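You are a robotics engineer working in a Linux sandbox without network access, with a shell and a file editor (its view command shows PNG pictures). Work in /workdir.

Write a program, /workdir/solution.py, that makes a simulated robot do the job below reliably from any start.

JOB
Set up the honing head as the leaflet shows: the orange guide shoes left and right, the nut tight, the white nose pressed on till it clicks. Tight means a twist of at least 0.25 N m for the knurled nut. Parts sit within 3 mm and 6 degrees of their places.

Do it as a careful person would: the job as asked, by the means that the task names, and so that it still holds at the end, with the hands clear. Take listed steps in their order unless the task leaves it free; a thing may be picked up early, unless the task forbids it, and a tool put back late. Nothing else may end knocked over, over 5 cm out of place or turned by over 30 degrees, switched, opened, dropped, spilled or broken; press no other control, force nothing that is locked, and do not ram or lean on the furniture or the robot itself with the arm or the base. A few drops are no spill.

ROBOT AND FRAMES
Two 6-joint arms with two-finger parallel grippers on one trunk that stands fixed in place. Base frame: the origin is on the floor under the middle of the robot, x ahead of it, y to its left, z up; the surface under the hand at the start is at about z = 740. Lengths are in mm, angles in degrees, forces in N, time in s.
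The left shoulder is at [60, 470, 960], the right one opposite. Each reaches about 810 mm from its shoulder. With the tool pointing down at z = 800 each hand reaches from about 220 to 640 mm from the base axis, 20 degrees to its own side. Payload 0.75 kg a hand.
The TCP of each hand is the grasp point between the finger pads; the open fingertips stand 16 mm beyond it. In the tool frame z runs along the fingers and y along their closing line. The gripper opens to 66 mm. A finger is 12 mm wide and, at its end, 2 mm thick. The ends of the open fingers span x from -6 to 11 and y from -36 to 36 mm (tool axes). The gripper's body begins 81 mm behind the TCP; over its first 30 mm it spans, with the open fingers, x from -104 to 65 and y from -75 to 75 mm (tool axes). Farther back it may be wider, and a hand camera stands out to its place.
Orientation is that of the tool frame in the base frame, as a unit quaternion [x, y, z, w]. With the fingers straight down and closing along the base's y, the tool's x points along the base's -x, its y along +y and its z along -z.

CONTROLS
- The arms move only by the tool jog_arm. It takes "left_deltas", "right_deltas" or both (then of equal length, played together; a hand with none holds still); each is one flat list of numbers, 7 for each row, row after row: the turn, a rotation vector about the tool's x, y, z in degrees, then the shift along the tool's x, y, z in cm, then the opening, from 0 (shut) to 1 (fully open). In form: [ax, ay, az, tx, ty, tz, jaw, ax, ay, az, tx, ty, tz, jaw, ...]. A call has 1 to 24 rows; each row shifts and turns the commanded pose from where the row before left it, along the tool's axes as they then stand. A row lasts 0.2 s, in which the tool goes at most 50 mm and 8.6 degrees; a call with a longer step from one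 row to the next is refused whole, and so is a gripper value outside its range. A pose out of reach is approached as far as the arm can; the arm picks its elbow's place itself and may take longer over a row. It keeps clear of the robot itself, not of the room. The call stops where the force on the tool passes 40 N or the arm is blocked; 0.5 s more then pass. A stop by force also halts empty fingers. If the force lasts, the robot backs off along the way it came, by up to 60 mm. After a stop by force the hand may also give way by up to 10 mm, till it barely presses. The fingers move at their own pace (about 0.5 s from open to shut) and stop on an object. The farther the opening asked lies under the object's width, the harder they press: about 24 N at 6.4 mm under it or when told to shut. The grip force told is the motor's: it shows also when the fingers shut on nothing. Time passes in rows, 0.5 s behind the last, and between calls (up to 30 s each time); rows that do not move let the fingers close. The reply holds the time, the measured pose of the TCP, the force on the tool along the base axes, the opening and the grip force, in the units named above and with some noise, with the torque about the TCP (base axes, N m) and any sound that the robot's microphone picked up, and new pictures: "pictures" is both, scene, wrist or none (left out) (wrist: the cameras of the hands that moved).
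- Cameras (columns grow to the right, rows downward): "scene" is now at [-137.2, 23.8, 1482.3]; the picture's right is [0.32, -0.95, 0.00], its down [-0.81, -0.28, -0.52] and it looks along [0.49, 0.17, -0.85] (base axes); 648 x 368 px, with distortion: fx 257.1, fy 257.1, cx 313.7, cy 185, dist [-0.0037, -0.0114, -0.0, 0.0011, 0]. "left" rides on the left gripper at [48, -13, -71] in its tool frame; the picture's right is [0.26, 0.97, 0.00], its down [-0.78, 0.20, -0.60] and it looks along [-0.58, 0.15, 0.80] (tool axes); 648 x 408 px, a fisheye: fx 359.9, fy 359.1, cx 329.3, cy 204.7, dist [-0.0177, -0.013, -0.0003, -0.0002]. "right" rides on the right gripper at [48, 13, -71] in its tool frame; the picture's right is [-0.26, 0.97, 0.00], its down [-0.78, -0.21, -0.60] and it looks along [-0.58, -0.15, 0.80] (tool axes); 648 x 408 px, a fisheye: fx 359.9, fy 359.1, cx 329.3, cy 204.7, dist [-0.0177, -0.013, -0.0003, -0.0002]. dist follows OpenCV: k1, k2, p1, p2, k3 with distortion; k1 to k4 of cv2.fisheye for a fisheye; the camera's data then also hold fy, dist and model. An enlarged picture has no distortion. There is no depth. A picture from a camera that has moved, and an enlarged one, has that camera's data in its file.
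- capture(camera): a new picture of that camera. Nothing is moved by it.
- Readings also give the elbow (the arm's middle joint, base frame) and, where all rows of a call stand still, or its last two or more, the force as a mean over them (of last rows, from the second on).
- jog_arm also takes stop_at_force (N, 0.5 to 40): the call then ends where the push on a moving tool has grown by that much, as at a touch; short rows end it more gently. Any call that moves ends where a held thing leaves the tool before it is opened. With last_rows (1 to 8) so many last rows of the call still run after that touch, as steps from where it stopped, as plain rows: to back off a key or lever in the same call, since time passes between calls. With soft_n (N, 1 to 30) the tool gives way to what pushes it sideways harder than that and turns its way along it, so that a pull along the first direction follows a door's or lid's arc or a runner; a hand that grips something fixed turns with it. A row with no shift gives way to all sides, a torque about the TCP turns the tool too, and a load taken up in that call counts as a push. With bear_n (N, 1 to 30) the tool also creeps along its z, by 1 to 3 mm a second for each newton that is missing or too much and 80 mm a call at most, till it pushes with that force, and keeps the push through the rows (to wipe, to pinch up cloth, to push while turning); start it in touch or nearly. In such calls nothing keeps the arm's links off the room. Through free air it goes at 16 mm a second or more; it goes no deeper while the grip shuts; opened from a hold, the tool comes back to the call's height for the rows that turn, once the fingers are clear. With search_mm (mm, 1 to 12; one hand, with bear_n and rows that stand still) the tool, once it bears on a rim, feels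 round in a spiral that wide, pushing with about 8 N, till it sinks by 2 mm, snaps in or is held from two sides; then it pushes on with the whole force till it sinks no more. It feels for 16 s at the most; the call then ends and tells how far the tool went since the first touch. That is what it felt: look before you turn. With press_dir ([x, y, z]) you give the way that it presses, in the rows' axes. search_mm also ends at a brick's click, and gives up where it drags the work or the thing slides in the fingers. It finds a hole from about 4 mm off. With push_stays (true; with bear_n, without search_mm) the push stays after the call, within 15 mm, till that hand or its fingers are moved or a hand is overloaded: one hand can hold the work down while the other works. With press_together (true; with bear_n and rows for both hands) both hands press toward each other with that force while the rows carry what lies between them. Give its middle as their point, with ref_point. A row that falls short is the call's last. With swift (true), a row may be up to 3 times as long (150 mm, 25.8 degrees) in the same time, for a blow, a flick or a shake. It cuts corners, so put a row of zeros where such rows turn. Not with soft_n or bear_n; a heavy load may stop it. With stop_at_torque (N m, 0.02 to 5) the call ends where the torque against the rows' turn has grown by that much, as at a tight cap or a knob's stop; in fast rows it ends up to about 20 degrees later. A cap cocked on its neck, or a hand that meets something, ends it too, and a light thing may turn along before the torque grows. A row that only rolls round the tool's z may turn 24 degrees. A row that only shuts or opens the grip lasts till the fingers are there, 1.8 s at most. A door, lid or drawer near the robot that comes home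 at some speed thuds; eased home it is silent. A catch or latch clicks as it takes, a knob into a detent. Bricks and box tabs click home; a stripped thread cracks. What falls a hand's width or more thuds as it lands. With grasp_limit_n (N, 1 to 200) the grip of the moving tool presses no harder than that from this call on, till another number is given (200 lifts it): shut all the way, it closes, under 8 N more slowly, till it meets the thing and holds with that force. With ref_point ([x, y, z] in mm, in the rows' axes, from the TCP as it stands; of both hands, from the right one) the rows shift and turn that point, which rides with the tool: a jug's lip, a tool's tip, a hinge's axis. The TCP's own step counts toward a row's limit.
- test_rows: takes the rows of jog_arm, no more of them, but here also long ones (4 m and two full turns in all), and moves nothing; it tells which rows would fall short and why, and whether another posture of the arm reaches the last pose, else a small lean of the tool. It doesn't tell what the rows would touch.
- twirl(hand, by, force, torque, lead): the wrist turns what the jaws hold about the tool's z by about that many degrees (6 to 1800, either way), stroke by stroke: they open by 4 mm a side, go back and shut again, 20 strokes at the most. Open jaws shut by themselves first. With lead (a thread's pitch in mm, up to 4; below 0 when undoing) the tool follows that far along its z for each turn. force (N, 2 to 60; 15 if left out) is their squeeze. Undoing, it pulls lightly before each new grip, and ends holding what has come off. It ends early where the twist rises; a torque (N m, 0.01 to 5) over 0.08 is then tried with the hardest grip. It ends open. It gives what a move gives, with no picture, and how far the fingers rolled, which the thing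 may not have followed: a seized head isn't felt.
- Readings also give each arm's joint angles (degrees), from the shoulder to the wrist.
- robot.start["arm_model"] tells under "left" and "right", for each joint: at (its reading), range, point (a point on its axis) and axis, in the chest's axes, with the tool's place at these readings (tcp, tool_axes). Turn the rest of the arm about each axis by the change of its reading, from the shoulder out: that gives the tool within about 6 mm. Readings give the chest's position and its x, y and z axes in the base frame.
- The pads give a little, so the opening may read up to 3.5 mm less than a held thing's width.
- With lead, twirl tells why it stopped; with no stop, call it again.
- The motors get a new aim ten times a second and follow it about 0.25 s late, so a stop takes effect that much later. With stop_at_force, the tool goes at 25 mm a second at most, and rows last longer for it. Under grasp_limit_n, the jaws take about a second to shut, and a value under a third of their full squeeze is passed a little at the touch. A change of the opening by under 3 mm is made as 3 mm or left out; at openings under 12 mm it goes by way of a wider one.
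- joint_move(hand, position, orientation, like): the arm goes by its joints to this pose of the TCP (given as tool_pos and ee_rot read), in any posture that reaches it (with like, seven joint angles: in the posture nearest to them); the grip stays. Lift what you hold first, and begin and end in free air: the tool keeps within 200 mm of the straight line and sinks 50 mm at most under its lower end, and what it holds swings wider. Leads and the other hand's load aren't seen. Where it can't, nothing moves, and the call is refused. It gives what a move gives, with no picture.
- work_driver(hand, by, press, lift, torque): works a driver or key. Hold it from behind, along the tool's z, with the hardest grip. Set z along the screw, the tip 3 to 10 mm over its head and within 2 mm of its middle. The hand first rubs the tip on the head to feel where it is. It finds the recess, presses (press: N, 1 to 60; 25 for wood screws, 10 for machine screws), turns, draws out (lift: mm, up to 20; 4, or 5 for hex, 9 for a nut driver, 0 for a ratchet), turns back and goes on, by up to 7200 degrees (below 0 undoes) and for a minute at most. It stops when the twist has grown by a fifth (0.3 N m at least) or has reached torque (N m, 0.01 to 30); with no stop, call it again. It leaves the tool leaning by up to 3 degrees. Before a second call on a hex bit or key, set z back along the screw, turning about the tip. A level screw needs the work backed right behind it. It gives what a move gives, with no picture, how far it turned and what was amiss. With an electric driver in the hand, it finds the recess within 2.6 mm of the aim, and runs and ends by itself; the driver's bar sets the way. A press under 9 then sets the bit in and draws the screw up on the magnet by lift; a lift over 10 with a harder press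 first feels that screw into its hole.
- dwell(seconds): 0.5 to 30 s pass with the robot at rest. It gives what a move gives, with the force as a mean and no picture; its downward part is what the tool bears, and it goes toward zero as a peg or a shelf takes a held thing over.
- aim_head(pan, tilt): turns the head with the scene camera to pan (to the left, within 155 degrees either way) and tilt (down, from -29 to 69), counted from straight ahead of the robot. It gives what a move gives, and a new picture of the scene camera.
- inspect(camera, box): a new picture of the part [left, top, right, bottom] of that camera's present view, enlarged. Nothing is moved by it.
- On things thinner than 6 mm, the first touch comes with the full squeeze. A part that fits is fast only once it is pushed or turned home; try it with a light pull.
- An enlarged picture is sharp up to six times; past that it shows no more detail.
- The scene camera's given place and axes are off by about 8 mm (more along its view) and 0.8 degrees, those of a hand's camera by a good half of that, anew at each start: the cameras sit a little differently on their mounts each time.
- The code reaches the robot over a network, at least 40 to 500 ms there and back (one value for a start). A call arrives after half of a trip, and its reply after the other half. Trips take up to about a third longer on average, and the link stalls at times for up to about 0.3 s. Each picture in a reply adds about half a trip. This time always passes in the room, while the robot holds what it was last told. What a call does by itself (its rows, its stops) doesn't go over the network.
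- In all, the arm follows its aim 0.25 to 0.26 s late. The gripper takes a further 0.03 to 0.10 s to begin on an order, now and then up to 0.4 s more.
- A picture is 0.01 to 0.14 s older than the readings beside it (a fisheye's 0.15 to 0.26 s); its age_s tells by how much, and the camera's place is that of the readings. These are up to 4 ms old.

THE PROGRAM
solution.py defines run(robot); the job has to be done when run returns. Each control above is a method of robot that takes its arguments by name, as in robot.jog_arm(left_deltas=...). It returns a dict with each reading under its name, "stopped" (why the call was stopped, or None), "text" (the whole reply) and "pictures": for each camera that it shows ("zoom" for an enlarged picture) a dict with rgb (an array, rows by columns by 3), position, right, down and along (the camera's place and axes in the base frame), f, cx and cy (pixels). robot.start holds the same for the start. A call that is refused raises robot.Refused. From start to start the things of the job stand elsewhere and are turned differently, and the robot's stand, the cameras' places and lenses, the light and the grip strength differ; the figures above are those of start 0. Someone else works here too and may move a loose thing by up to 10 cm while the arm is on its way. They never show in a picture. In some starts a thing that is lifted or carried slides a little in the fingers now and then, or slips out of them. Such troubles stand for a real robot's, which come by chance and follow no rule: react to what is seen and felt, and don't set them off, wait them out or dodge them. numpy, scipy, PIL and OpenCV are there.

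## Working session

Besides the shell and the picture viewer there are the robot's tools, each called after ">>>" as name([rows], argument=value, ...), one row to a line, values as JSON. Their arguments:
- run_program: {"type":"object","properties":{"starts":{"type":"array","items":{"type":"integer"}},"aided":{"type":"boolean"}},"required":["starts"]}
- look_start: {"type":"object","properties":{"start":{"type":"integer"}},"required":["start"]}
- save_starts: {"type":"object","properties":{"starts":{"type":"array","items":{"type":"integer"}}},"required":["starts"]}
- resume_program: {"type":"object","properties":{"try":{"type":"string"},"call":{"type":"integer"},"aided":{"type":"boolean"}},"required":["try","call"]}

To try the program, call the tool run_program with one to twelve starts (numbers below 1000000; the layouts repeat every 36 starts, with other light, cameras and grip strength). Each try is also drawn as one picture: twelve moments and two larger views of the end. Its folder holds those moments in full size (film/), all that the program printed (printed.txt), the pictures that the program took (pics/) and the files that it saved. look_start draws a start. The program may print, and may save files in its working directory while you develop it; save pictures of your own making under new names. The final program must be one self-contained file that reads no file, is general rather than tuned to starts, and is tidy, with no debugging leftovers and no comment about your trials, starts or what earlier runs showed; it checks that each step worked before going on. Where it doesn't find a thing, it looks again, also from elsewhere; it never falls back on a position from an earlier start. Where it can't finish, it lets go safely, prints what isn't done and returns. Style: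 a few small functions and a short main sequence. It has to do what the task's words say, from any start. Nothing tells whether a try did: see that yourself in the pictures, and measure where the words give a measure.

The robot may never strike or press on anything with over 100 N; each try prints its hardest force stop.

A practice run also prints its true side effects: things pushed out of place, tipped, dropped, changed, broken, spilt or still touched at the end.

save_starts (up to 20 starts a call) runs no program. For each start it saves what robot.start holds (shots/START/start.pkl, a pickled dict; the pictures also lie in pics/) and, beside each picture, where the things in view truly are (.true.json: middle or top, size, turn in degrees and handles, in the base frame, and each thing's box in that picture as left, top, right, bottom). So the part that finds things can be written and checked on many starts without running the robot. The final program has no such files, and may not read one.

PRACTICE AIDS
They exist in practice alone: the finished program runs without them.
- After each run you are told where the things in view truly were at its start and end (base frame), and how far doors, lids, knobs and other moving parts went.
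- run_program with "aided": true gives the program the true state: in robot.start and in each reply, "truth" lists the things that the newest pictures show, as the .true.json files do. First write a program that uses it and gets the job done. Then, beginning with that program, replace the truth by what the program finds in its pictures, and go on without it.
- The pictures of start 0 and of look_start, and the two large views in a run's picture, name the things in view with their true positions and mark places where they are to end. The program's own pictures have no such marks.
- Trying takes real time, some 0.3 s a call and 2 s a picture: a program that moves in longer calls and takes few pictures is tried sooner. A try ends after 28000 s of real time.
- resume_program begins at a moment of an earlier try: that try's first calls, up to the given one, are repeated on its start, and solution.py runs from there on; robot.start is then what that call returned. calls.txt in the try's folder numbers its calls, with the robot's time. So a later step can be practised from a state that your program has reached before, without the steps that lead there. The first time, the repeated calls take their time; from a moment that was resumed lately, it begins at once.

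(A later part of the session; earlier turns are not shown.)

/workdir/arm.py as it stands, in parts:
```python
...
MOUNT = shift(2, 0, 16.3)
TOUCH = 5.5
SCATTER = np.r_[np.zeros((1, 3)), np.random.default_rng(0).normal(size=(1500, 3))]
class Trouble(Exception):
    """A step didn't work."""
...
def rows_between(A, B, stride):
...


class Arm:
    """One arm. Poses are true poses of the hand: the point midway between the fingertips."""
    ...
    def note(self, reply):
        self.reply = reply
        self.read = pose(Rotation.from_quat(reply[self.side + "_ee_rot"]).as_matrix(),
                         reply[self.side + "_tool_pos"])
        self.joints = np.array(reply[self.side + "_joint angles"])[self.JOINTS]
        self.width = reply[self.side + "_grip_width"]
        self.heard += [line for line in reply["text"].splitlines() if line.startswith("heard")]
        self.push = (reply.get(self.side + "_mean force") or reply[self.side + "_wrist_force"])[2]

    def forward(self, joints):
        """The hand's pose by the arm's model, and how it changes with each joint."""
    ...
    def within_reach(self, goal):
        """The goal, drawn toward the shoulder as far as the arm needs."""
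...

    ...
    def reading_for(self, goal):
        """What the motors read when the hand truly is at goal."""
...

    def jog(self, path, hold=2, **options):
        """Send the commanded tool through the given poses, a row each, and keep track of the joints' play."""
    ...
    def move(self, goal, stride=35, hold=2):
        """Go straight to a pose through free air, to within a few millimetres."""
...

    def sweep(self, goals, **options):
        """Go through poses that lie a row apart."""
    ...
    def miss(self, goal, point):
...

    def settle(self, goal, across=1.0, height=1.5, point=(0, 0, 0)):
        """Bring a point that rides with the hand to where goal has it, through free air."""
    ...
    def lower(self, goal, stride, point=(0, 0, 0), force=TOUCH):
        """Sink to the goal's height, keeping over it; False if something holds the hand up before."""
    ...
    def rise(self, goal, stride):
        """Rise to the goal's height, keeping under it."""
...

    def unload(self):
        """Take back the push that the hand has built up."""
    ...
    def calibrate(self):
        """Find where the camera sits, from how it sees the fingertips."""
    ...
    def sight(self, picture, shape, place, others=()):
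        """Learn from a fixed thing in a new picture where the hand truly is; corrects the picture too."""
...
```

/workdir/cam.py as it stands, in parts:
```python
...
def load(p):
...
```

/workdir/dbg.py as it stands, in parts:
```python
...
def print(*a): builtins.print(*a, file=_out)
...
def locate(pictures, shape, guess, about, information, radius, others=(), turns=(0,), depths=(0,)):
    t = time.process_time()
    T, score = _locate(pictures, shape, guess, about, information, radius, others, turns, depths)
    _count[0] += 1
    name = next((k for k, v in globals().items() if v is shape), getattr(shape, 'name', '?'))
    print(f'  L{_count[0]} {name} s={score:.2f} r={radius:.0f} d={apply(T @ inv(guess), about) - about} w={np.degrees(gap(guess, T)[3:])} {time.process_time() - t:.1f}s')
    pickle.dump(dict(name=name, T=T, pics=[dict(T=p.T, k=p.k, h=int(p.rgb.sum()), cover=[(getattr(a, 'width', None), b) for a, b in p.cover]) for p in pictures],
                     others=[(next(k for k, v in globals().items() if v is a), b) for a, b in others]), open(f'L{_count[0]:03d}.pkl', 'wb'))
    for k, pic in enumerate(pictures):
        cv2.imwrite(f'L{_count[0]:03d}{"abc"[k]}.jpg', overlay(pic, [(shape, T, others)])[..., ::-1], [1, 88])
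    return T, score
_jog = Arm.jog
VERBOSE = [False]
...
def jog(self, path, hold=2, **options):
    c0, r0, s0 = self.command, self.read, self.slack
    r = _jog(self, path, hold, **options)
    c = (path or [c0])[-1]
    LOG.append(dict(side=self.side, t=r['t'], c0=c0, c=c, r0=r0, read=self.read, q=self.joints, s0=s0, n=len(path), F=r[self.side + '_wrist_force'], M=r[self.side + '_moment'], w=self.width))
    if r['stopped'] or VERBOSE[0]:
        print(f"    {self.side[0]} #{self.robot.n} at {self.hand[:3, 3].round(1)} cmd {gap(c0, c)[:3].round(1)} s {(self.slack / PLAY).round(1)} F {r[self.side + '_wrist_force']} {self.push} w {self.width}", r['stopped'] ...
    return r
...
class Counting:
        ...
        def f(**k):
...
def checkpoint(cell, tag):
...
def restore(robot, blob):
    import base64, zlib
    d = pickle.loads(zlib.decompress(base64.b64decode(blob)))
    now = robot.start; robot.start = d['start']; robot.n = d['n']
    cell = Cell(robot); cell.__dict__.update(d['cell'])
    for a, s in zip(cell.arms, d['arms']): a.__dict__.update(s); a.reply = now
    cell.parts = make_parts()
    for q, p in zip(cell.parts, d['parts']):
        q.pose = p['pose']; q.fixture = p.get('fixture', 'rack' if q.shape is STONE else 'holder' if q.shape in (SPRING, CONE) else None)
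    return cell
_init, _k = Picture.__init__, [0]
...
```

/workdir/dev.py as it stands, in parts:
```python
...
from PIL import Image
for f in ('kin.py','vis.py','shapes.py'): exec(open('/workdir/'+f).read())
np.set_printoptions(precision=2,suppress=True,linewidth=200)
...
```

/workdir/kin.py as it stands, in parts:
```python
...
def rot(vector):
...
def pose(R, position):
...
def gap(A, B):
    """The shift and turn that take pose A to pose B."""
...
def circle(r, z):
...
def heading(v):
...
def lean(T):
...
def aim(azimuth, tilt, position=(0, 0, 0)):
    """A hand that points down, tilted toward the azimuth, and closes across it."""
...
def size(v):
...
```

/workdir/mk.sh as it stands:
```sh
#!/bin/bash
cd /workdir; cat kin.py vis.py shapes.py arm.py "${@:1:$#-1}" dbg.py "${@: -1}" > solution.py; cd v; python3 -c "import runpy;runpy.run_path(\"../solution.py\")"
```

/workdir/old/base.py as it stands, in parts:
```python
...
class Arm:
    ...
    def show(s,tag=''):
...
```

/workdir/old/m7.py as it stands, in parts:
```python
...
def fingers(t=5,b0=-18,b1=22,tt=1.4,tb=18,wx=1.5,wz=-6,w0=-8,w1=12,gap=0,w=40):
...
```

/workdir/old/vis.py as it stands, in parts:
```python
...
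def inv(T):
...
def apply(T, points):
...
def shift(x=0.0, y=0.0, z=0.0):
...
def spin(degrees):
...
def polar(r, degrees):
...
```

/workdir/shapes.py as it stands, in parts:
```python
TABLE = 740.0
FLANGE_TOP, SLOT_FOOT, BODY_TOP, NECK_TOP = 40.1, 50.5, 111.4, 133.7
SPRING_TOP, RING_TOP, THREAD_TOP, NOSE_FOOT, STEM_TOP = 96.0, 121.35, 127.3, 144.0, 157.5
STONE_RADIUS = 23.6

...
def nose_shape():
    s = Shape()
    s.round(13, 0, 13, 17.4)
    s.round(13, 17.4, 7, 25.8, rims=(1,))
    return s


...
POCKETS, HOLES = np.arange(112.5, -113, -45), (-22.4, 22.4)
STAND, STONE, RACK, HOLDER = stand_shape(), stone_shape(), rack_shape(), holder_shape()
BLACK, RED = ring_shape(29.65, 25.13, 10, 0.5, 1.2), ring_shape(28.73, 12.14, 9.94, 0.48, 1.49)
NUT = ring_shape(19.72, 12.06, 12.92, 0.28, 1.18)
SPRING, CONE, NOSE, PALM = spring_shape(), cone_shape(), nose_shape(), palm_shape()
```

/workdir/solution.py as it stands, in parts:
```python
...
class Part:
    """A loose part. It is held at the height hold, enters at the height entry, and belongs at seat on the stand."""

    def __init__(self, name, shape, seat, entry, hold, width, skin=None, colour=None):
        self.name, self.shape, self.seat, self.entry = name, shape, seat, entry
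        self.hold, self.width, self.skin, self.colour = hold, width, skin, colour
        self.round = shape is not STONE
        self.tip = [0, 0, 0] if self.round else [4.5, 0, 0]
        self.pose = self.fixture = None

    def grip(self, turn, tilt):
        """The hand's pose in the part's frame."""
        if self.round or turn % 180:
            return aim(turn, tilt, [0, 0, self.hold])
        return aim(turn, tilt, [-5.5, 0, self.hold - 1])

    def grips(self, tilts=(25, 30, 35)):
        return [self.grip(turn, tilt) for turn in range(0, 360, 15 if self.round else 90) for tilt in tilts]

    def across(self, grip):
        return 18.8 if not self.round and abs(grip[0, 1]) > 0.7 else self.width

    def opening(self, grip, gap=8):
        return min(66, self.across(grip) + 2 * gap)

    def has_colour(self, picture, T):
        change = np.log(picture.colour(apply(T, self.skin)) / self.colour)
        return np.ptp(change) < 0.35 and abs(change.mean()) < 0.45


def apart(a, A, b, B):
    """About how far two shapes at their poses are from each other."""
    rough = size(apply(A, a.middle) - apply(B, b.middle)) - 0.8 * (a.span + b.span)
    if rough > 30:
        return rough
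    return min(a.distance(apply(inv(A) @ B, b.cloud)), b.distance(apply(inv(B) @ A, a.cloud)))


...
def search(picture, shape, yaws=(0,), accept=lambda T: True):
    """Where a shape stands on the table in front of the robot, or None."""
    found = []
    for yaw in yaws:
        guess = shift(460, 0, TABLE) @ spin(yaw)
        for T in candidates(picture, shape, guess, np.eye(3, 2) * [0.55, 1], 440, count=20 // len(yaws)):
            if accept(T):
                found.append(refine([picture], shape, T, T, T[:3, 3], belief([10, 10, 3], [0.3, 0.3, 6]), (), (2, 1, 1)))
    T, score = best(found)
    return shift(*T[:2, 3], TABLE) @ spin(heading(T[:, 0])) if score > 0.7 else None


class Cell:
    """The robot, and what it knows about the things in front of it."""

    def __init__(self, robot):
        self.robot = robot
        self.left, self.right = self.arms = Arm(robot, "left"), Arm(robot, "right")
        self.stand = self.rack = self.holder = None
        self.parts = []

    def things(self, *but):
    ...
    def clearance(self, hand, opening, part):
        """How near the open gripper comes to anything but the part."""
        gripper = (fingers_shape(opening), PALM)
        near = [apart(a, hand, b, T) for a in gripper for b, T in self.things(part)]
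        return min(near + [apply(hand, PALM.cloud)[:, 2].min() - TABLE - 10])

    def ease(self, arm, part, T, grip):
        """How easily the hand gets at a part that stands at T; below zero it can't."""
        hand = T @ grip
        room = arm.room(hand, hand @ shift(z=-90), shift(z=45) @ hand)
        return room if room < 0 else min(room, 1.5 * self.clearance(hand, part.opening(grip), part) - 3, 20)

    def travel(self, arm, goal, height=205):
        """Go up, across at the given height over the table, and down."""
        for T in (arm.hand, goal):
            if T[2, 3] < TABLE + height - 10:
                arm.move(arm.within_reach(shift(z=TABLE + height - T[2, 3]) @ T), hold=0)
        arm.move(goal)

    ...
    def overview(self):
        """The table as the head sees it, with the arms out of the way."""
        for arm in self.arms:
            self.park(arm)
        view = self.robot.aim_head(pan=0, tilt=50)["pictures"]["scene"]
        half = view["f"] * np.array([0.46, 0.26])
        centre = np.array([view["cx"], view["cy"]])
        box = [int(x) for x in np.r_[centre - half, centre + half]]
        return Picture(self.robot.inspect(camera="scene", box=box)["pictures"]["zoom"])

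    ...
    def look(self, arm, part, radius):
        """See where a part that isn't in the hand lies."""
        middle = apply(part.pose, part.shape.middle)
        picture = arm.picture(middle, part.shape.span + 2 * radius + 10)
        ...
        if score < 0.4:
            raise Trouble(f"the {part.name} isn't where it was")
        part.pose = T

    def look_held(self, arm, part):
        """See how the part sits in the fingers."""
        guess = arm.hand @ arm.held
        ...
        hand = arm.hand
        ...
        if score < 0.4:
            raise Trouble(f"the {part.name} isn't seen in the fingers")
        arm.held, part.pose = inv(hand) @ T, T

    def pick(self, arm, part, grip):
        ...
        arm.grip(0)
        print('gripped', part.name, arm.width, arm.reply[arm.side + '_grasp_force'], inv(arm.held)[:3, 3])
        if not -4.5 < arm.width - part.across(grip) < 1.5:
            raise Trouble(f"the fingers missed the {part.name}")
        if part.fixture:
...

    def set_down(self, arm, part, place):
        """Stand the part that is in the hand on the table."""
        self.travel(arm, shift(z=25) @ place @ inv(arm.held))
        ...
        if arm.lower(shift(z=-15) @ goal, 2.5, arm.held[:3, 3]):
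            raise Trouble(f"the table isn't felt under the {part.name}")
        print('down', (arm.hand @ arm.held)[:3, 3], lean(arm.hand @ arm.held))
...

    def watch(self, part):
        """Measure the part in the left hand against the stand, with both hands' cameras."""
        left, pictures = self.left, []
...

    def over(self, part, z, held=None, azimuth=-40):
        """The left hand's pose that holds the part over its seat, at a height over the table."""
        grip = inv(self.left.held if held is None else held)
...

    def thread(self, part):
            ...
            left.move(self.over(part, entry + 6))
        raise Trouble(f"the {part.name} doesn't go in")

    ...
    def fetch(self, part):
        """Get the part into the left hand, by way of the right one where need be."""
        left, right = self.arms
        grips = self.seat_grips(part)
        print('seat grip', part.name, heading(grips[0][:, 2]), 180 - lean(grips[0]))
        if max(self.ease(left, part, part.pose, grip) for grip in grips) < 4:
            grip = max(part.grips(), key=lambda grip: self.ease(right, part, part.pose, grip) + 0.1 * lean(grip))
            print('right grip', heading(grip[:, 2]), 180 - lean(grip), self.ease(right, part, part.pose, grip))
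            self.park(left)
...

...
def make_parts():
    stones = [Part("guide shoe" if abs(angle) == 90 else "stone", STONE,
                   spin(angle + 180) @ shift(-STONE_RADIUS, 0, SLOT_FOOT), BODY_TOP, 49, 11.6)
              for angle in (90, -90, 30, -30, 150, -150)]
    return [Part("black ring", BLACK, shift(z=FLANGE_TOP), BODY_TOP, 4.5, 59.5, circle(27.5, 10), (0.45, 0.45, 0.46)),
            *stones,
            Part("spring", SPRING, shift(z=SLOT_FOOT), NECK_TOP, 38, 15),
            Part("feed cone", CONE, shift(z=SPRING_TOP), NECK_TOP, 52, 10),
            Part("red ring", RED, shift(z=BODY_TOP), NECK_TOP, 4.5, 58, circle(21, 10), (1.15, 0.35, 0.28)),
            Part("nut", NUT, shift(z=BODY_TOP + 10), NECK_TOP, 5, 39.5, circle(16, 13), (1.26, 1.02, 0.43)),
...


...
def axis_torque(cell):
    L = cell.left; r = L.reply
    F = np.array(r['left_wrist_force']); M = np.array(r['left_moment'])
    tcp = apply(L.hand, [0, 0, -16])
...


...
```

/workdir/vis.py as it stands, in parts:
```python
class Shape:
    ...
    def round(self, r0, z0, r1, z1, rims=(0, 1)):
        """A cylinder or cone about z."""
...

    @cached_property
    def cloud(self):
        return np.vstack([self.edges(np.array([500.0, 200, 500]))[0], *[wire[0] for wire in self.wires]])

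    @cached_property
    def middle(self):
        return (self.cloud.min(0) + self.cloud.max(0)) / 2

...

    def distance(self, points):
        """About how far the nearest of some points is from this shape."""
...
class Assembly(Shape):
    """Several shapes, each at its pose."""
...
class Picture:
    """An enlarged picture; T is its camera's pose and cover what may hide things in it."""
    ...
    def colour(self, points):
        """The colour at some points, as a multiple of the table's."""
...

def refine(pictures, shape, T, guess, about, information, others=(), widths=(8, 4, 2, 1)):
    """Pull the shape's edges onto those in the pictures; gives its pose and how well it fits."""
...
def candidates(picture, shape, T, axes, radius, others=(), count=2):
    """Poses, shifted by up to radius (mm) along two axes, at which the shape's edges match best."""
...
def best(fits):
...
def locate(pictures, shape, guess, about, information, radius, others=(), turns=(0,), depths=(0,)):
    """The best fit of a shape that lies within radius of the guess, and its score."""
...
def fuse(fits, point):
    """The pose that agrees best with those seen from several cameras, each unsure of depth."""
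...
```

```bash
cd /workdir && python3 - <<'EOF'
import re
s=open('shapes.py').read()
s=s.replace("""    s.round(13, 0, 13, 17.4)
    s.round(13, 17.4, 7, 25.8, rims=(1,))""","""    s.round(13, 0, 13, 17.5)
    s.round(13, 17.5, 7, 25.55, rims=(1,))""")
s=s.replace("STONE_RADIUS = 23.6","STONE_RADIUS, PITCH = 23.6, 1.5")
open('shapes.py','w').write(s)
s=open('vis.py').read()
s=s.replace('''    @cached_property
    def span(self):''','''    @cached_property
    def height(self):
        return self.cloud[:, 2].max()

    @cached_property
    def span(self):''')
open('vis.py','w').write(s)
s=open('arm.py').read()
s=s.replace('''        self.push = (reply.get(self.side + "_mean force") or reply[self.side + "_wrist_force"])[2]
''','''        self.push = (reply.get(self.side + "_mean force") or reply[self.side + "_wrist_force"])[2]
        self.roll_torque = -self.read[:3, 2] @ reply[self.side + "_moment"]
''')
open('arm.py','w').write(s)
EOF
cat > cell.py <<'EOF'


class Part:
    """A loose part. It is held at the height hold, enters at the height entry, and belongs at seat on the stand."""

    def __init__(self, name, shape, seat, entry, hold, width, skin=None, colour=None):
        self.name, self.shape, self.seat, self.entry = name, shape, seat, entry
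        self.hold, self.width, self.skin, self.colour = hold, width, skin, colour
        self.round = shape is not STONE
        self.tip = [0, 0, 0] if self.round else [4.5, 0, 0]
        self.pose = self.fixture = None
        self.seated = False

    def grip(self, turn, tilt):
        """The hand's pose in the part's frame."""
        if self.round or turn % 180:
            return aim(turn, tilt, [0, 0, self.hold])
        return aim(turn, tilt, [-5.5, 0, self.hold - 1])

    def grips(self, tilts=(25, 30, 35)):
        return [self.grip(turn, tilt) for turn in range(0, 360, 15 if self.round else 90) for tilt in tilts]

    def across(self, grip):
        return 18.8 if not self.round and abs(grip[0, 1]) > 0.7 else self.width

    def opening(self, grip, gap=8):
        return min(66, self.across(grip) + 2 * gap)

    def belief(self, T, millimetres, tilt, yaw):
        return belief(millimetres, [tilt, tilt, 0.3 if self.round else yaw], T[:3, :3])

    def ends(self, T):
        return apply(T, [[0, 0, 0], [0, 0, self.shape.height]])

    def has_colour(self, picture, T):
        change = np.log(picture.colour(apply(T, self.skin)) / self.colour)
        return np.ptp(change) < 0.35 and abs(change.mean()) < 0.45


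def apart(a, A, b, B):
    """About how far two shapes at their poses are from each other."""
    rough = size(apply(A, a.middle) - apply(B, b.middle)) - 0.8 * (a.span + b.span)
    if rough > 30:
        return rough
    return min(a.distance(apply(inv(A) @ B, b.cloud)), b.distance(apply(inv(B) @ A, a.cloud)))


def on_table(T):
    return shift(*T[:2, 3], TABLE) @ spin(heading(T[:, 0]))


def search(picture, shape, yaws=(0,), accept=lambda T: True):
    """Where a shape stands on the table in front of the robot, or None."""
    found = []
    for yaw in yaws:
        guess = shift(460, 0, TABLE) @ spin(yaw)
        for T in candidates(picture, shape, guess, np.eye(3, 2) * [0.55, 1], 440, count=20 // len(yaws)):
            if accept(T):
                found.append(refine([picture], shape, T, T, T[:3, 3], belief([10, 10, 3], [0.3, 0.3, 6]), (), (2, 1, 1)))
    T, score = best(found)
    return on_table(T) if score > 0.7 else None


class Cell:
    """The robot, and what it knows about the things in front of it."""

    def __init__(self, robot):
        self.robot = robot
        self.left, self.right = self.arms = Arm(robot, "left"), Arm(robot, "right")
        self.stand = self.rack = self.holder = None
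        self.parts = make_parts()

    def things(self, *but):
        fixed = [(STAND, self.stand), (RACK, self.rack), (HOLDER, self.holder)]
        loose = [(part.shape, part.pose) for part in self.parts if part not in but]
        return [(shape, T) for shape, T in fixed + loose if T is not None and shape not in but]

    def clearance(self, hand, opening, part):
        """How near the open gripper comes to anything but the part."""
        gripper = (fingers_shape(opening), PALM)
        near = [apart(a, hand, b, T) for a in gripper for b, T in self.things(part)]
        return min(near + [apply(hand, PALM.cloud)[:, 2].min() - TABLE - 10])

    def ease(self, arm, part, T, grip):
        """How easily the hand gets at a part that stands at T; below zero it can't."""
        hand = T @ grip
        room = arm.room(hand, hand @ shift(z=-90), shift(z=45) @ hand)
        return room if room < 0 else min(room, 1.5 * self.clearance(hand, part.opening(grip), part) - 3, 20)

    def travel(self, arm, goal, height=210):
        """Go up, across at the given height over the table, and down."""
        for T in (arm.hand, goal):
            if T[2, 3] < TABLE + height - 12:
                arm.move(arm.within_reach(shift(z=TABLE + height - T[2, 3]) @ T), hold=0)
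        arm.move(goal)

    def park(self, arm):
        side = np.sign(arm.shoulder[1])
        goal = aim(-10 * side, 0, [280, 440 * side, TABLE + 210])
        if size(arm.hand[:3, 3] - goal[:3, 3]) > 40:
            self.travel(arm, goal)

    def overview(self, pan=0, tilt=50):
        """The table as the head sees it, with the arms out of the way."""
        for arm in self.arms:
            self.park(arm)
        view = self.robot.aim_head(pan=pan, tilt=tilt)["pictures"]["scene"]
        half = view["f"] * np.array([0.46, 0.26])
        centre = np.array([view["cx"], view["cy"]])
        box = [int(x) for x in np.r_[centre - half, centre + half]]
        return Picture(self.robot.inspect(camera="scene", box=box)["pictures"]["zoom"])

    def scan(self):
        """See where the parts that lie loose on the table are now."""
        picture = self.overview()
        for part in self.parts:
            def accept(T):
                free = all(apart(part.shape, shift(z=3) @ T, *thing) > -3 for thing in self.things(part))
                return part.has_colour(picture, T) and free
            if part.colour and not part.seated:
                T = search(picture, part.shape, accept=accept)
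                print('scan', part.name, None if T is None else T[:2, 3])
                if T is not None:
                    part.pose = T

    def view(self, arm, points):
        """A picture of the stand and of some points by it, which also tells where the hand truly is; or None."""
        other = self.right if arm is self.left else self.left
        picture = arm.picture([*points, apply(self.stand, [0, 0, 60])], 42)
        picture.cover += [(fingers_shape(other.width), other.hand), (PALM, other.hand)]
        firm = [part for part in self.parts if part.seated and part.round and part.shape is not SPRING]
        head = Assembly([(STAND, np.eye(4))] + [(part.shape, part.seat) for part in firm])
        return picture if arm.sight(picture, head, self.stand, self.things(STAND, *firm)) else None

    def look(self, arm, part, radius):
        """See where a part that isn't in the hand lies."""
        picture = arm.picture(part.ends(part.pose), part.width / 2 + radius + 10)
        T, score = locate([picture], part.shape, part.pose, apply(part.pose, part.shape.middle),
                          part.belief(part.pose, radius / 2, 1, 5), radius, self.things(part),
                          depths=(-radius / 2, 0, radius / 2))
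        if score < 0.45:
            raise Trouble(f"the {part.name} isn't where it was")
        part.pose = T

    def fit_held(self, picture, arm, part):
        """The pose of the part in an arm's fingers, where it may have slid or swung; None if it doesn't show."""
        hand = arm.hand
        for swings, radius in (((0,), 5), ((-24, -12, 0, 12, 24), 14)):
            guesses = [hand @ pose(rot([0, np.radians(swing), 0]), [0, 0, 0]) @ arm.held for swing in swings]
            T, score = best(locate([picture], part.shape, T, hand[:3, 3], part.belief(T, radius / 2, 3, 3), radius,
                                   self.things(part), depths=(-radius / 2, 0, radius / 2)) for T in guesses)
            if score > 0.6:
                break
        return T if score > 0.5 else None

    def look_held(self, arm, part):
        """See how the part sits in the fingers."""
        T = self.fit_held(arm.picture(part.ends(arm.hand @ arm.held), part.width / 2 + 15), arm, part)
        if T is None:
            raise Trouble(f"the {part.name} isn't seen in the fingers")
        arm.held, part.pose = inv(arm.hand) @ T, T

    def watch(self, part):
        """Measure the part in the left hand against the stand, with both hands' cameras."""
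        left, fits = self.left, []
        for arm in self.arms:
            part.pose = left.hand @ left.held
            picture = self.view(arm, part.ends(part.pose))
            T = self.fit_held(picture, left, part) if picture else None
            if T is not None:
                fits.append((picture, T))
                left.held = inv(left.hand) @ fuse(fits, part.tip)
                g = gap(self.stand @ part.seat, T); print('    single', g[:3], np.degrees(g[3:]))
        if not fits:
            raise Trouble(f"the {part.name} isn't seen over the stand")
        part.pose = left.hand @ left.held
        g = gap(self.stand @ part.seat, part.pose); print('    fused ', g[:3], np.degrees(g[3:]))

    def pick(self, arm, part, grip):
        arm.jaw = part.opening(grip)
        self.travel(arm, part.pose @ grip @ shift(z=-90))
        if part.fixture:
            shape, T = (RACK, self.rack) if part.fixture == "rack" else (HOLDER, self.holder)
            arm.sight(arm.picture(apply(part.pose, [[0, 0, 20]]), 85), shape, T, self.things(shape))
        self.look(arm, part, 8 if part.fixture else 25)
        arm.move(part.pose @ grip @ shift(z=-36))
        self.look(arm, part, 6)
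        arm.move(shift(z=10) @ part.pose @ grip)
        arm.settle(shift(z=9) @ part.pose @ grip, 1.2, 3)
        arm.lower(part.pose @ grip, 3.5)
        self.look(arm, part, 4)
        arm.settle(part.pose @ grip, 1.0, 1.5)
        held = inv(arm.hand) @ part.pose
        arm.grip(0)
        print('gripped', part.name, arm.width, arm.reply[arm.side + '_grasp_force'], inv(held)[:3, 3])
        if not -4.5 < arm.width - part.across(grip) < 1.5:
            raise Trouble(f"the fingers missed the {part.name}")
        arm.held = held
        if part.fixture:
            arm.rise(shift(z=30) @ arm.hand, 6)
        part.fixture = None
        arm.move(shift(z=45) @ arm.hand, stride=8)
        self.look_held(arm, part)
        print('held', inv(arm.held)[:3, 3], np.degrees(gap(grip, inv(arm.held))[3:]), arm.width)

    def release(self, arm, opening):
        arm.unload()
        arm.grip(opening)
        arm.held = None
        arm.rise(shift(z=12) @ arm.hand, 6)
        arm.move(shift(z=40) @ arm.hand, 15)

    def set_down(self, arm, part, place):
        """Stand the part that is in the hand on the table."""
        self.travel(arm, shift(z=25) @ place @ inv(arm.held))
        self.look_held(arm, part)
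        goal = place @ inv(arm.held)
        arm.move(shift(z=10) @ goal)
        if arm.lower(shift(z=-15) @ goal, 2.5, arm.held[:3, 3]):
            raise Trouble(f"the table isn't felt under the {part.name}")
        print('down', (arm.hand @ arm.held)[:3, 3], lean(arm.hand @ arm.held))
        part.pose = on_table(arm.hand @ arm.held)
        self.release(arm, part.opening(inv(arm.held), 10))

    def over(self, part, z, held=None):
        """The left hand's pose that holds the part over its seat, at a height over the table."""
        grip = inv(self.left.held if held is None else held)
        T = self.stand @ shift(z=z - part.seat[2, 3]) @ part.seat
        if part.round:
            T = T @ spin(BEARING - heading((T @ grip)[:, 2]))
        return T @ grip

    def seat_grips(self, part):
        """The grips with which the left hand can bring the part to its seat."""
        def room(grip):
            return min(10, self.left.room(*[self.over(part, part.entry + z, inv(grip)) for z in (35, 0, -25)]))
        if part.round:
            return part.grips((30,))
        return [max(part.grips((25, 30, 35, 40)), key=lambda grip: room(grip) + 0.1 * lean(grip))]

    def meeting(self, arm, part):
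        """A free place where an arm can stand the part that it holds, and the left hand take it."""
        grips = self.seat_grips(part)

        def ease(T):
            return min(self.ease(arm, part, T, inv(arm.held)), max(self.ease(self.left, part, T, g) for g in grips))
        spots = sorted(product(range(280, 460, 20), range(-160, 101, 20)), key=lambda spot: size(np.subtract(spot, (370, -20))))
        for spot in spots:
            T = shift(*spot, TABLE)
            if min(apart(part.shape, T, *thing) for thing in self.things(part)) > 40:
                T = max((T @ spin(yaw) for yaw in range(0, 360, 15)), key=ease)
                print('meeting', spot, heading(T[:, 0]), ease(T))
                if ease(T) > 8:
                    return T
        raise Trouble(f"there is no free place for the {part.name}")

    def fetch(self, part):
        """Get the part into the left hand, by way of the right one where need be."""
        left, right = self.arms
        grips = self.seat_grips(part)
        print('seat grip', part.name, heading(grips[0][:, 2]), 180 - lean(grips[0]))
        if max(self.ease(left, part, part.pose, grip) for grip in grips) < 4:
            grip = max(part.grips(), key=lambda grip: self.ease(right, part, part.pose, grip) + 0.1 * lean(grip))
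            print('right grip', heading(grip[:, 2]), 180 - lean(grip), self.ease(right, part, part.pose, grip))
            self.pick(right, part, grip)
            self.set_down(right, part, self.meeting(right, part))
            self.park(right)
        self.pick(left, part, max(grips, key=lambda grip: self.ease(left, part, part.pose, grip)
                                  - 0.02 * abs(heading((part.pose @ grip)[:, 2]) - BEARING)))

    def vantage(self, lefts):
        """Bring the right hand's camera to where it sees the stand and is clear of these poses of the left hand."""
        right = self.right

        def merit(view):
            azimuth, back = view
            T = self.stand @ aim(azimuth, 38, [0, 0, BODY_TOP]) @ shift(x=5, z=-back)
            near = min(apart(a, T, b, hand) for a in (PALM, fingers_shape(66))
                       for b in (PALM, fingers_shape(40)) for hand in lefts)
            return min(near - 25, 2 * right.room(T) - 10, 0) - 0.05 * back - 0.05 * abs(azimuth - 60), T
        right.jaw = 66
        m, goal = max(map(merit, product((45, 60, 75, 90, 105), (175, 200, 225))), key=lambda pair: pair[0])
        print('vantage', m, heading(goal[:, 2]), goal[:3, 3])
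        self.travel(right, goal @ shift(z=-30))
        right.move(goal)

    def thread(self, part):
        """Bring the part that is in the left hand over its seat, and its lower end down past the rim."""
        left, entry = self.left, part.entry
        top = max([NECK_TOP] + [other.seat[2, 3] + other.shape.height for other in self.parts if other.seated])
        self.travel(left, self.over(part, top + 16))
        self.vantage([self.over(part, entry + z) for z in (40, 0, -35)])
        self.watch(part)
        for attempt in range(12):
            left.move(self.over(part, entry + 7))
            self.watch(part)
            tip = apply(left.held, part.tip)
            nudge = shift(*polar(0.25 * max(attempt - 2, 0) ** 0.8, 137 * attempt)[0])
            left.lower(nudge @ self.over(part, entry + 2), 3, tip)
            left.settle(nudge @ self.over(part, entry + 1.8), 0.35, 1.3, tip)
            left.lower(nudge @ self.over(part, entry - 5.5), 2.5, tip)
            self.watch(part)
            off = apply(inv(self.stand @ part.seat) @ part.pose, part.tip) - part.tip
            print('ATTEMPT', part.name, attempt, off - [0, 0, entry - part.seat[2, 3]])
            if size(off[:2]) < 2.5 and off[2] + part.seat[2, 3] < entry - 3:
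                return
        raise Trouble(f"the {part.name} doesn't go in")

    def let_down(self, part):
        """Lower the threaded part as far as the fingers can go along, and let it go."""
        left = self.left
        opening = part.opening(inv(left.held), 5)
        depth = next((z for z in np.arange(part.seat[2, 3] + 1, part.entry)
                      if self.clearance(self.over(part, z), opening, part) > 2.5), part.entry)
        print('depth', depth)
        left.lower(self.over(part, depth), 6, apply(left.held, part.tip), 10)
        self.release(left, opening)

    def check(self, part, arms):
        """See how far over its seat the part stands."""
        seat = self.stand @ part.seat
        part.pose = seat
        pictures = [picture for picture in (self.view(arm, part.ends(seat)) for arm in arms) if picture]
        fits = []
        for z in np.arange(0, part.entry - part.seat[2, 3] + 2, 2):
            T = shift(z=z) @ seat
            fits.append(refine(pictures, part.shape, T, T, T[:3, 3], part.belief(T, 1, 2, 2), self.things(part), (3, 2, 1)))
        T, score = best(fits)
        g = gap(seat, T); print('CHECK', part.name, g[:3], np.degrees(g[3:]), score, np.array([f[1] for f in fits]))
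        locate(pictures, part.shape, T, T[:3, 3], part.belief(T, 1, 2, 2), 2, self.things(part))
        if score < 0.45:
            raise Trouble(f"the {part.name} isn't seen on the stand")
        part.pose = T
        return T[2, 3] - seat[2, 3]

    def press(self, part, force):
        """Push the part down by its top, with the edge of the shut fingertips."""
        left, edge = self.left, [5, 0, 0]
        top = part.shape.cloud[part.shape.cloud[:, 2] > part.shape.height - 0.3]
        top = apply(part.pose, top)
        point = top[np.argmax(top[:, 2])] if part.shape in (BLACK, RED) else top.mean(0)
        goal = aim(BEARING, 25, point) @ shift(*np.negative(edge))
        left.grip(0)
        left.move(shift(z=14) @ goal)
        self.view(left, [point])
        left.settle(shift(z=4) @ goal, 0.8, 2, edge)
        left.lower(shift(z=-4) @ goal, 2.5, edge)
        r = left.jog([], 20, bear_n=force, soft_n=3, press_dir=(-left.read[2, :3]).tolist())
        print('PRESS', left.miss(goal, edge), r['text'])
        left.jog(rows_between(left.command, shift(z=40 + 2 * force) @ left.command, 15))
        print('after press', left.miss(goal, edge))


def make_parts():
    stones = [Part("guide shoe" if abs(angle) == 90 else "stone", STONE,
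                   spin(angle + 180) @ shift(-STONE_RADIUS, 0, SLOT_FOOT), BODY_TOP, 49, 11.6)
              for angle in (90, -90, 30, -30, 150, -150)]
    return [Part("black ring", BLACK, shift(z=FLANGE_TOP), BODY_TOP, 4.5, 59.5, circle(27.5, 10), (0.45, 0.45, 0.46)),
            *stones,
            Part("spring", SPRING, shift(z=SLOT_FOOT), NECK_TOP, 38, 15),
            Part("feed cone", CONE, shift(z=SPRING_TOP), NECK_TOP, 52, 10),
            Part("red ring", RED, shift(z=BODY_TOP), NECK_TOP, 4.5, 58, circle(21, 10), (1.15, 0.35, 0.28)),
            Part("nut", NUT, shift(z=RING_TOP), NECK_TOP, 5, 39.5, circle(16, 13), (1.26, 1.02, 0.43)),
            Part("nose", NOSE, shift(z=NOSE_FOOT), STEM_TOP, 8, 26, circle(5, 25), (1.6, 1.55, 1.48))]


def survey(cell):
    for arm in cell.arms:
        cell.park(arm)
        arm.calibrate()
    picture = cell.overview()
    cell.stand = search(picture, STAND, range(-20, 21, 10))
    cell.rack = search(picture, RACK, range(-10, 11, 5))
    cell.holder = search(picture, HOLDER, range(-20, 21, 10))
    pockets = [cell.rack @ shift(y=y, z=4) for y in POCKETS]
    face = [(-9.3, y, z) for y in (-2, 0, 2) for z in (30, 40, 50)]
    pockets.sort(key=lambda T: -np.divide(*picture.colour(apply(T, face))[:2]))
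    for part, T in zip(cell.parts[1:7], pockets):
        part.pose, part.fixture = T, "rack"
    for part, y in zip(cell.parts[7:9], HOLES[::-1]):
        part.pose, part.fixture = cell.holder @ shift(y=y, z=4), "holder"
    cell.travel(cell.left, cell.stand @ aim(BEARING, 20, [0, 0, BODY_TOP]) @ shift(z=-110))
    cell.vantage([cell.left.hand])
    for arm in cell.arms:
        cell.view(arm, apply(cell.stand, [[0, 0, 30], [0, 0, 110]]))
EOF
sed -i 's/^TOUCH = 5.5/TOUCH = 5.5\nBEARING = -40/' arm.py
python3 - <<'EOF'
import pickle
for n in range(20):
    s=pickle.load(open(f'/workdir/shots/{n}/start.pkl','rb')); print(n, s['left_tool_pos'], end='; ')
EOF
```

```text
0 [324.2, 140.3, 1036.9]; 1 [329.1, 129.2, 1039.2]; 2 [338.0, 102.8, 1008.0]; 3 [329.7, 127.1, 1008.7]; 4 [406.2, 226.9, 1008.6]; 5 [323.7, 141.6, 1008.9]; 6 [329.2, 128.2, 1047.6]; 7 [328.0, 132.5, 1009.2]; 8 [324.1, 142.5, 1033.3]; 9 [333.3, 117.7, 1033.7]; 10 [268.9, 109.0, 1064.8]; 11 [325.2, 137.6, 1009.2]; 12 [325.7, 136.9, 1009.2]; 13 [328.2, 130.8, 1009.0]; 14 [331.2, 122.7, 1036.4]; 15 [306.8, 177.2, 1064.9]; 16 [314.9, 162.1, 1100.7]; 17 [313.4, 165.9, 1068.1]; 18 [339.0, 100.1, 1008.1]; 19 [321.4, 149.2, 1043.7]; 
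```

```bash
cd /workdir && python3 - <<'EOF'
s=open('dbg.py').read()
s=s.replace("getattr(shape, 'name', '?'))","'HEAD' if isinstance(shape, Assembly) else '?')")
s=s.replace("pickle.dump(dict(name=name, T=T,","pickle.dump(dict(name=name, T=T, guess=guess, members=[(next(k for k, v in globals().items() if v is a), b) for a, b in getattr(shape, 'members', [])],")
s=s.replace("""    cell.parts = make_parts()
    for q, p in zip(cell.parts, d['parts']):
        q.pose = p['pose']; q.fixture = p.get('fixture', 'rack' if q.shape is STONE else 'holder' if q.shape in (SPRING, CONE) else None)
""","""    for q, p in zip(cell.parts, d['parts']):
        q.pose, q.fixture, q.seated = p['pose'], p['fixture'], p['seated']
""")
s=s.replace("""    r = _jog(self, path, hold, **options)
""","""    try: r = _jog(self, path, hold, **options)
    except Stopped as e:
        print(f"    {self.side[0]} #{self.robot.n} STOPPED at {self.hand[:3, 3].round(1)} F {self.reply[self.side + '_wrist_force']} w {self.width}", e); raise
    for l in r['text'].splitlines():
        if l.startswith('heard'): print('   HEARD', self.robot.n, l)
""")
open('dbg.py','w').write(s)
EOF
cat > e17.py <<'EOF'


import traceback
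def axis_torque(cell):
    L = cell.left; r = L.reply
    F = np.array(r['left_wrist_force']); M = np.array(r['left_moment'])
    tcp = apply(L.hand, [0, 0, -16])
    return M[2] + np.cross(tcp - cell.stand[:3, 3], F)[2] / 1000


def nut_truth(cell):
    t = cell.robot.last.get('truth')
    if not t: return None
    t = t if isinstance(t, list) else t['things']
    return [(x['yaw'], x['centre'][2]) for x in t if 'nut' in x['name']]


def tighten(cell, nut):
    left = cell.left
    left.lower(cell.over(nut, THREAD_TOP - 4), 2.5, left.held[:3, 3])
    cell.park(cell.right)
    z, start = THREAD_TOP, BEARING
    def at(azimuth):
        return cell.stand @ spin(-heading(cell.stand[:, 0])) @ aim(azimuth, 32, [0, 0, z + 5.5])
    seated = False
    for stroke in range(26):
        if not seated:
            try:
                left.sweep([at(a) for a in np.arange(start - 7.5, -86, -7.5)], stop_at_torque=0.3, pictures='wrist')
            except Stopped as e:
                seated = 'torque' in str(e)
            print('STROKE', stroke, round(heading(left.hand[:, 2]), 1), 'T', round(axis_torque(cell), 2), 'roll', round(left.roll_torque, 2), left.reply['left_wrist_force'], left.width, nut_truth(cell))
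        else:
            for a in np.arange(start, -84, -4):
                step = left.reading_for(at(a - 4)) @ inv(left.reading_for(at(a)))
                left.jog([step @ left.command], pictures='wrist')
                print('INC', a - 4, round(heading(left.hand[:, 2]), 1), 'T', round(axis_torque(cell), 2), 'roll', round(left.roll_torque, 2), left.reply['left_wrist_force'], left.width, nut_truth(cell))
            seated += 1
        left.grip(54); left.held = None
        left.jog([], 2, pictures='wrist'); print('opened', nut_truth(cell))
        if seated > 1: break
        start = 5
        left.sweep([at(a) for a in np.arange(heading(left.hand[:, 2]) + 7.5, start, 7.5)] + [at(start)])
        picture = cell.view(left, nut.ends(nut.pose))
        guess = cell.stand @ shift(z=z - 0.3)
        T, s = locate([picture], NUT, guess, guess[:3, 3], nut.belief(guess, 1, 1, 1), 2, cell.things(nut))
        nut.pose = T; z = min(z, T[2, 3] - TABLE + 0.3); print('  nut z', T[2, 3] - TABLE)
        left.settle(at(start), 1.5, 1.5)
        left.grip(0)
    left.move(shift(z=60) @ left.hand, 15)


def mount(cell, part):
    left = cell.left
    for attempt in range(3):
        try:
            cell.scan()
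            cell.fetch(part); break
        except Trouble as t:
            print('TROUBLE', t)
            for a in cell.arms:
                a.grip(50); a.held = None
    cell.thread(part)
    checkpoint(cell, f'threaded{cell.parts.index(part)}')
    if part.shape is NUT:
        tighten(cell, part)
    else:
        cell.let_down(part)
    if part.shape is NOSE:
        left.move(left.hand @ shift(z=-30))
        cell.check(part, cell.arms)
        cell.press(part, 20)
    left.move(left.hand @ shift(z=-50))
    if part.shape is not SPRING:
        cell.check(part, cell.arms if part.shape is not NUT else [left])
    part.pose, part.seated = cell.stand @ part.seat, True


def run(robot):
    x = robot.start['left_tool_pos'][0]
    robot = Counting(robot)
    cell = Cell(robot); survey(cell); L, R = cell.arms
    VERBOSE[0] = True
    first = abs(x - 324.2) < 0.15 or abs(x - 323.7) < 0.15
    for k in range(7) if first else range(7, 12):
        try:
            mount(cell, cell.parts[k])
        except Exception as e:
            print('FAILED', k, traceback.format_exc())
            if not isinstance(e, Trouble): break
            for a in cell.arms:
                a.grip(60); a.held = None
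        checkpoint(cell, f'done{k}')
EOF
./mk.sh cell.py e17.py
```

```text
(no output)
```

>>> run_program(starts=[0,5,3,7], aided=true)

```text
start 0: the program ran to its end; ended at 1046 s after 674 calls; force stops 0; side effects: none; picture: runs/025_start0/film.png
truly, at the start (base frame, mm): lower keeper ring middle [451.0, 143.0, 745.0], turned -109.0 degrees; honing stone middle [580.0, -88.0, 774.0], turned -180.0 degrees; honing stone middle [580.0, -132.0, 774.0], turned -180.0 degrees; honing stone middle [580.0, -177.0, 774.0], turned -180.0 degrees; honing stone middle [580.0, -223.0, 774.0], turned -180.0 degrees; guide shoe middle [580.0, -268.0, 774.0], turned -180.0 degrees; guide shoe middle [580.0, -312.0, 774.0], turned -180.0 degrees; return spring middle [620.0, 262.0, 767.0], turned -90.0 degrees; feed cone middle [620.0, 218.0, 775.0], turned -90.0 degrees; upper keeper ring middle [488.0, 294.0, 745.0], turned -80.0 degrees; knurled nut middle [513.0, -113.0, 746.0], turned -67.0 degrees; pilot nose middle [461.0, -196.0, 753.0], turned -75.0 degrees
truly, at the end (base frame, mm): lower keeper ring middle [550.0, 50.0, 785.0], turned -140.0 degrees; honing stone middle [571.0, 38.0, 820.0], turned -30.0 degrees; honing stone middle [529.0, 38.0, 820.0], turned -151.0 degrees; honing stone middle [570.0, 62.0, 820.0], turned 30.0 degrees; honing stone middle [529.0, 62.0, 820.0], turned 150.0 degrees; guide shoe middle [550.0, 27.0, 820.0], turned -90.0 degrees; guide shoe middle [550.0, 74.0, 820.0], turned 90.0 degrees; return spring middle [620.0, 262.0, 767.0], turned -90.0 degrees; feed cone middle [620.0, 218.0, 775.0], turned -90.0 degrees; upper keeper ring middle [488.0, 294.0, 745.0], turned -80.0 degrees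; knurled nut middle [513.0, -113.0, 746.0], turned -67.0 degrees; pilot nose middle [461.0, -196.0, 753.0], turned -75.0 degrees; leaflet middle [751.0, -232.0, 873.0], turned -88.0 degrees

start 5: the program ran to its end; ended at 194 s after 145 calls; force stops 0; side effects: none; picture: runs/025_start5/film.png
truly, at the start (base frame, mm): lower keeper ring middle [363.0, 111.0, 745.0], turned -87.0 degrees; honing stone middle [580.0, -88.0, 774.0], turned -180.0 degrees; honing stone middle [580.0, -132.0, 774.0], turned -180.0 degrees; honing stone middle [580.0, -177.0, 774.0], turned -180.0 degrees; honing stone middle [580.0, -223.0, 774.0], turned -180.0 degrees; guide shoe middle [580.0, -268.0, 774.0], turned -180.0 degrees; guide shoe middle [580.0, -312.0, 774.0], turned -180.0 degrees; return spring middle [620.0, 262.0, 767.0], turned -90.0 degrees; feed cone middle [620.0, 218.0, 775.0], turned -90.0 degrees; upper keeper ring middle [523.0, 334.0, 745.0], turned -93.0 degrees; knurled nut middle [394.0, 22.0, 746.0], turned -96.0 degrees; pilot nose middle [530.0, -252.0, 753.0], turned -60.0 degrees; leaflet middle [746.0, -118.0, 873.0], turned -78.0 degrees
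truly, at the end (base frame, mm): lower keeper ring middle [283.0, 120.0, 745.0], turned -88.0 degrees; honing stone middle [580.0, -88.0, 774.0], turned -180.0 degrees; honing stone middle [580.0, -132.0, 774.0], turned -180.0 degrees; honing stone middle [580.0, -177.0, 774.0], turned -180.0 degrees; honing stone middle [580.0, -223.0, 774.0], turned -180.0 degrees; guide shoe middle [580.0, -268.0, 774.0], turned -180.0 degrees; guide shoe middle [580.0, -312.0, 774.0], turned -180.0 degrees; return spring middle [620.0, 262.0, 767.0], turned -90.0 degrees; feed cone middle [620.0, 218.0, 775.0], turned -90.0 degrees; upper keeper ring middle [523.0, 334.0, 745.0], turned -93.0 degrees; knurled nut middle [394.0, 22.0, 746.0], turned -96.0 degrees; pilot nose middle [530.0, -252.0, 753.0], turned -60.0 degrees

start 3: the program ran to its end; ended at 809 s after 526 calls; force stops 0; side effects: none; picture: runs/025_start3/film.png
truly, at the start (base frame, mm): lower keeper ring middle [546.0, 192.0, 745.0], turned -122.0 degrees; honing stone middle [580.0, -88.0, 774.0], turned 180.0 degrees; honing stone middle [580.0, -133.0, 774.0], turned 180.0 degrees; honing stone middle [580.0, -178.0, 774.0], turned 180.0 degrees; honing stone middle [580.0, -223.0, 774.0], turned 180.0 degrees; guide shoe middle [580.0, -268.0, 774.0], turned 180.0 degrees; guide shoe middle [580.0, -313.0, 774.0], turned 180.0 degrees; return spring middle [620.0, 262.0, 767.0], turned -90.0 degrees; feed cone middle [620.0, 218.0, 775.0], turned -90.0 degrees; upper keeper ring middle [423.0, 218.0, 745.0], turned -77.0 degrees; knurled nut middle [418.0, 13.0, 746.0], turned -89.0 degrees; pilot nose middle [420.0, -183.0, 753.0], turned -93.0 degrees
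truly, at the end (base frame, mm): lower keeper ring middle [546.0, 192.0, 745.0], turned -122.0 degrees; honing stone middle [580.0, -88.0, 774.0], turned 180.0 degrees; honing stone middle [580.0, -133.0, 774.0], turned 180.0 degrees; honing stone middle [580.0, -178.0, 774.0], turned 180.0 degrees; honing stone middle [580.0, -223.0, 774.0], turned 180.0 degrees; guide shoe middle [580.0, -268.0, 774.0], turned 180.0 degrees; guide shoe middle [580.0, -313.0, 774.0], turned 180.0 degrees; feed cone middle [550.0, 50.0, 867.0], turned -83.0 degrees; upper keeper ring middle [549.0, 50.0, 856.0], turned 35.0 degrees; knurled nut middle [550.0, 50.0, 867.0], turned -127.0 degrees; pilot nose middle [550.0, 50.0, 897.0], turned -101.0 degrees; leaflet middle [763.0, -141.0, 873.0], turned -82.0 degrees

start 7: the program ran to its end; ended at 834 s after 551 calls; force stops 0; side effects: none; picture: runs/025_start7/film.png
truly, at the start (base frame, mm): lower keeper ring middle [413.0, 207.0, 745.0], turned -86.0 degrees; honing stone middle [580.0, -88.0, 774.0], turned -180.0 degrees; honing stone middle [580.0, -132.0, 774.0], turned -180.0 degrees; honing stone middle [580.0, -177.0, 774.0], turned -180.0 degrees; honing stone middle [580.0, -223.0, 774.0], turned -180.0 degrees; guide shoe middle [580.0, -268.0, 774.0], turned -180.0 degrees; guide shoe middle [580.0, -312.0, 774.0], turned -180.0 degrees; return spring middle [620.0, 262.0, 767.0], turned -90.0 degrees; feed cone middle [620.0, 218.0, 775.0], turned -90.0 degrees; upper keeper ring middle [539.0, 161.0, 745.0], turned -74.0 degrees; knurled nut middle [379.0, -19.0, 746.0], turned -93.0 degrees; pilot nose middle [445.0, -150.0, 753.0], turned -92.0 degrees
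truly, at the end (base frame, mm): lower keeper ring middle [413.0, 207.0, 745.0], turned -86.0 degrees; honing stone middle [580.0, -88.0, 774.0], turned -180.0 degrees; honing stone middle [580.0, -132.0, 774.0], turned -180.0 degrees; honing stone middle [580.0, -177.0, 774.0], turned -180.0 degrees; honing stone middle [580.0, -223.0, 774.0], turned -180.0 degrees; guide shoe middle [580.0, -268.0, 774.0], turned -180.0 degrees; guide shoe middle [580.0, -312.0, 774.0], turned -180.0 degrees; feed cone middle [550.0, 50.0, 867.0], turned -99.0 degrees; upper keeper ring middle [550.0, 50.0, 856.0], turned -37.0 degrees; knurled nut middle [550.0, 50.0, 867.0], turned -119.0 degrees; pilot nose middle [550.0, 50.0, 897.0], turned -102.0 degrees; leaflet middle [760.0, -251.0, 873.0], turned -84.0 degrees
```

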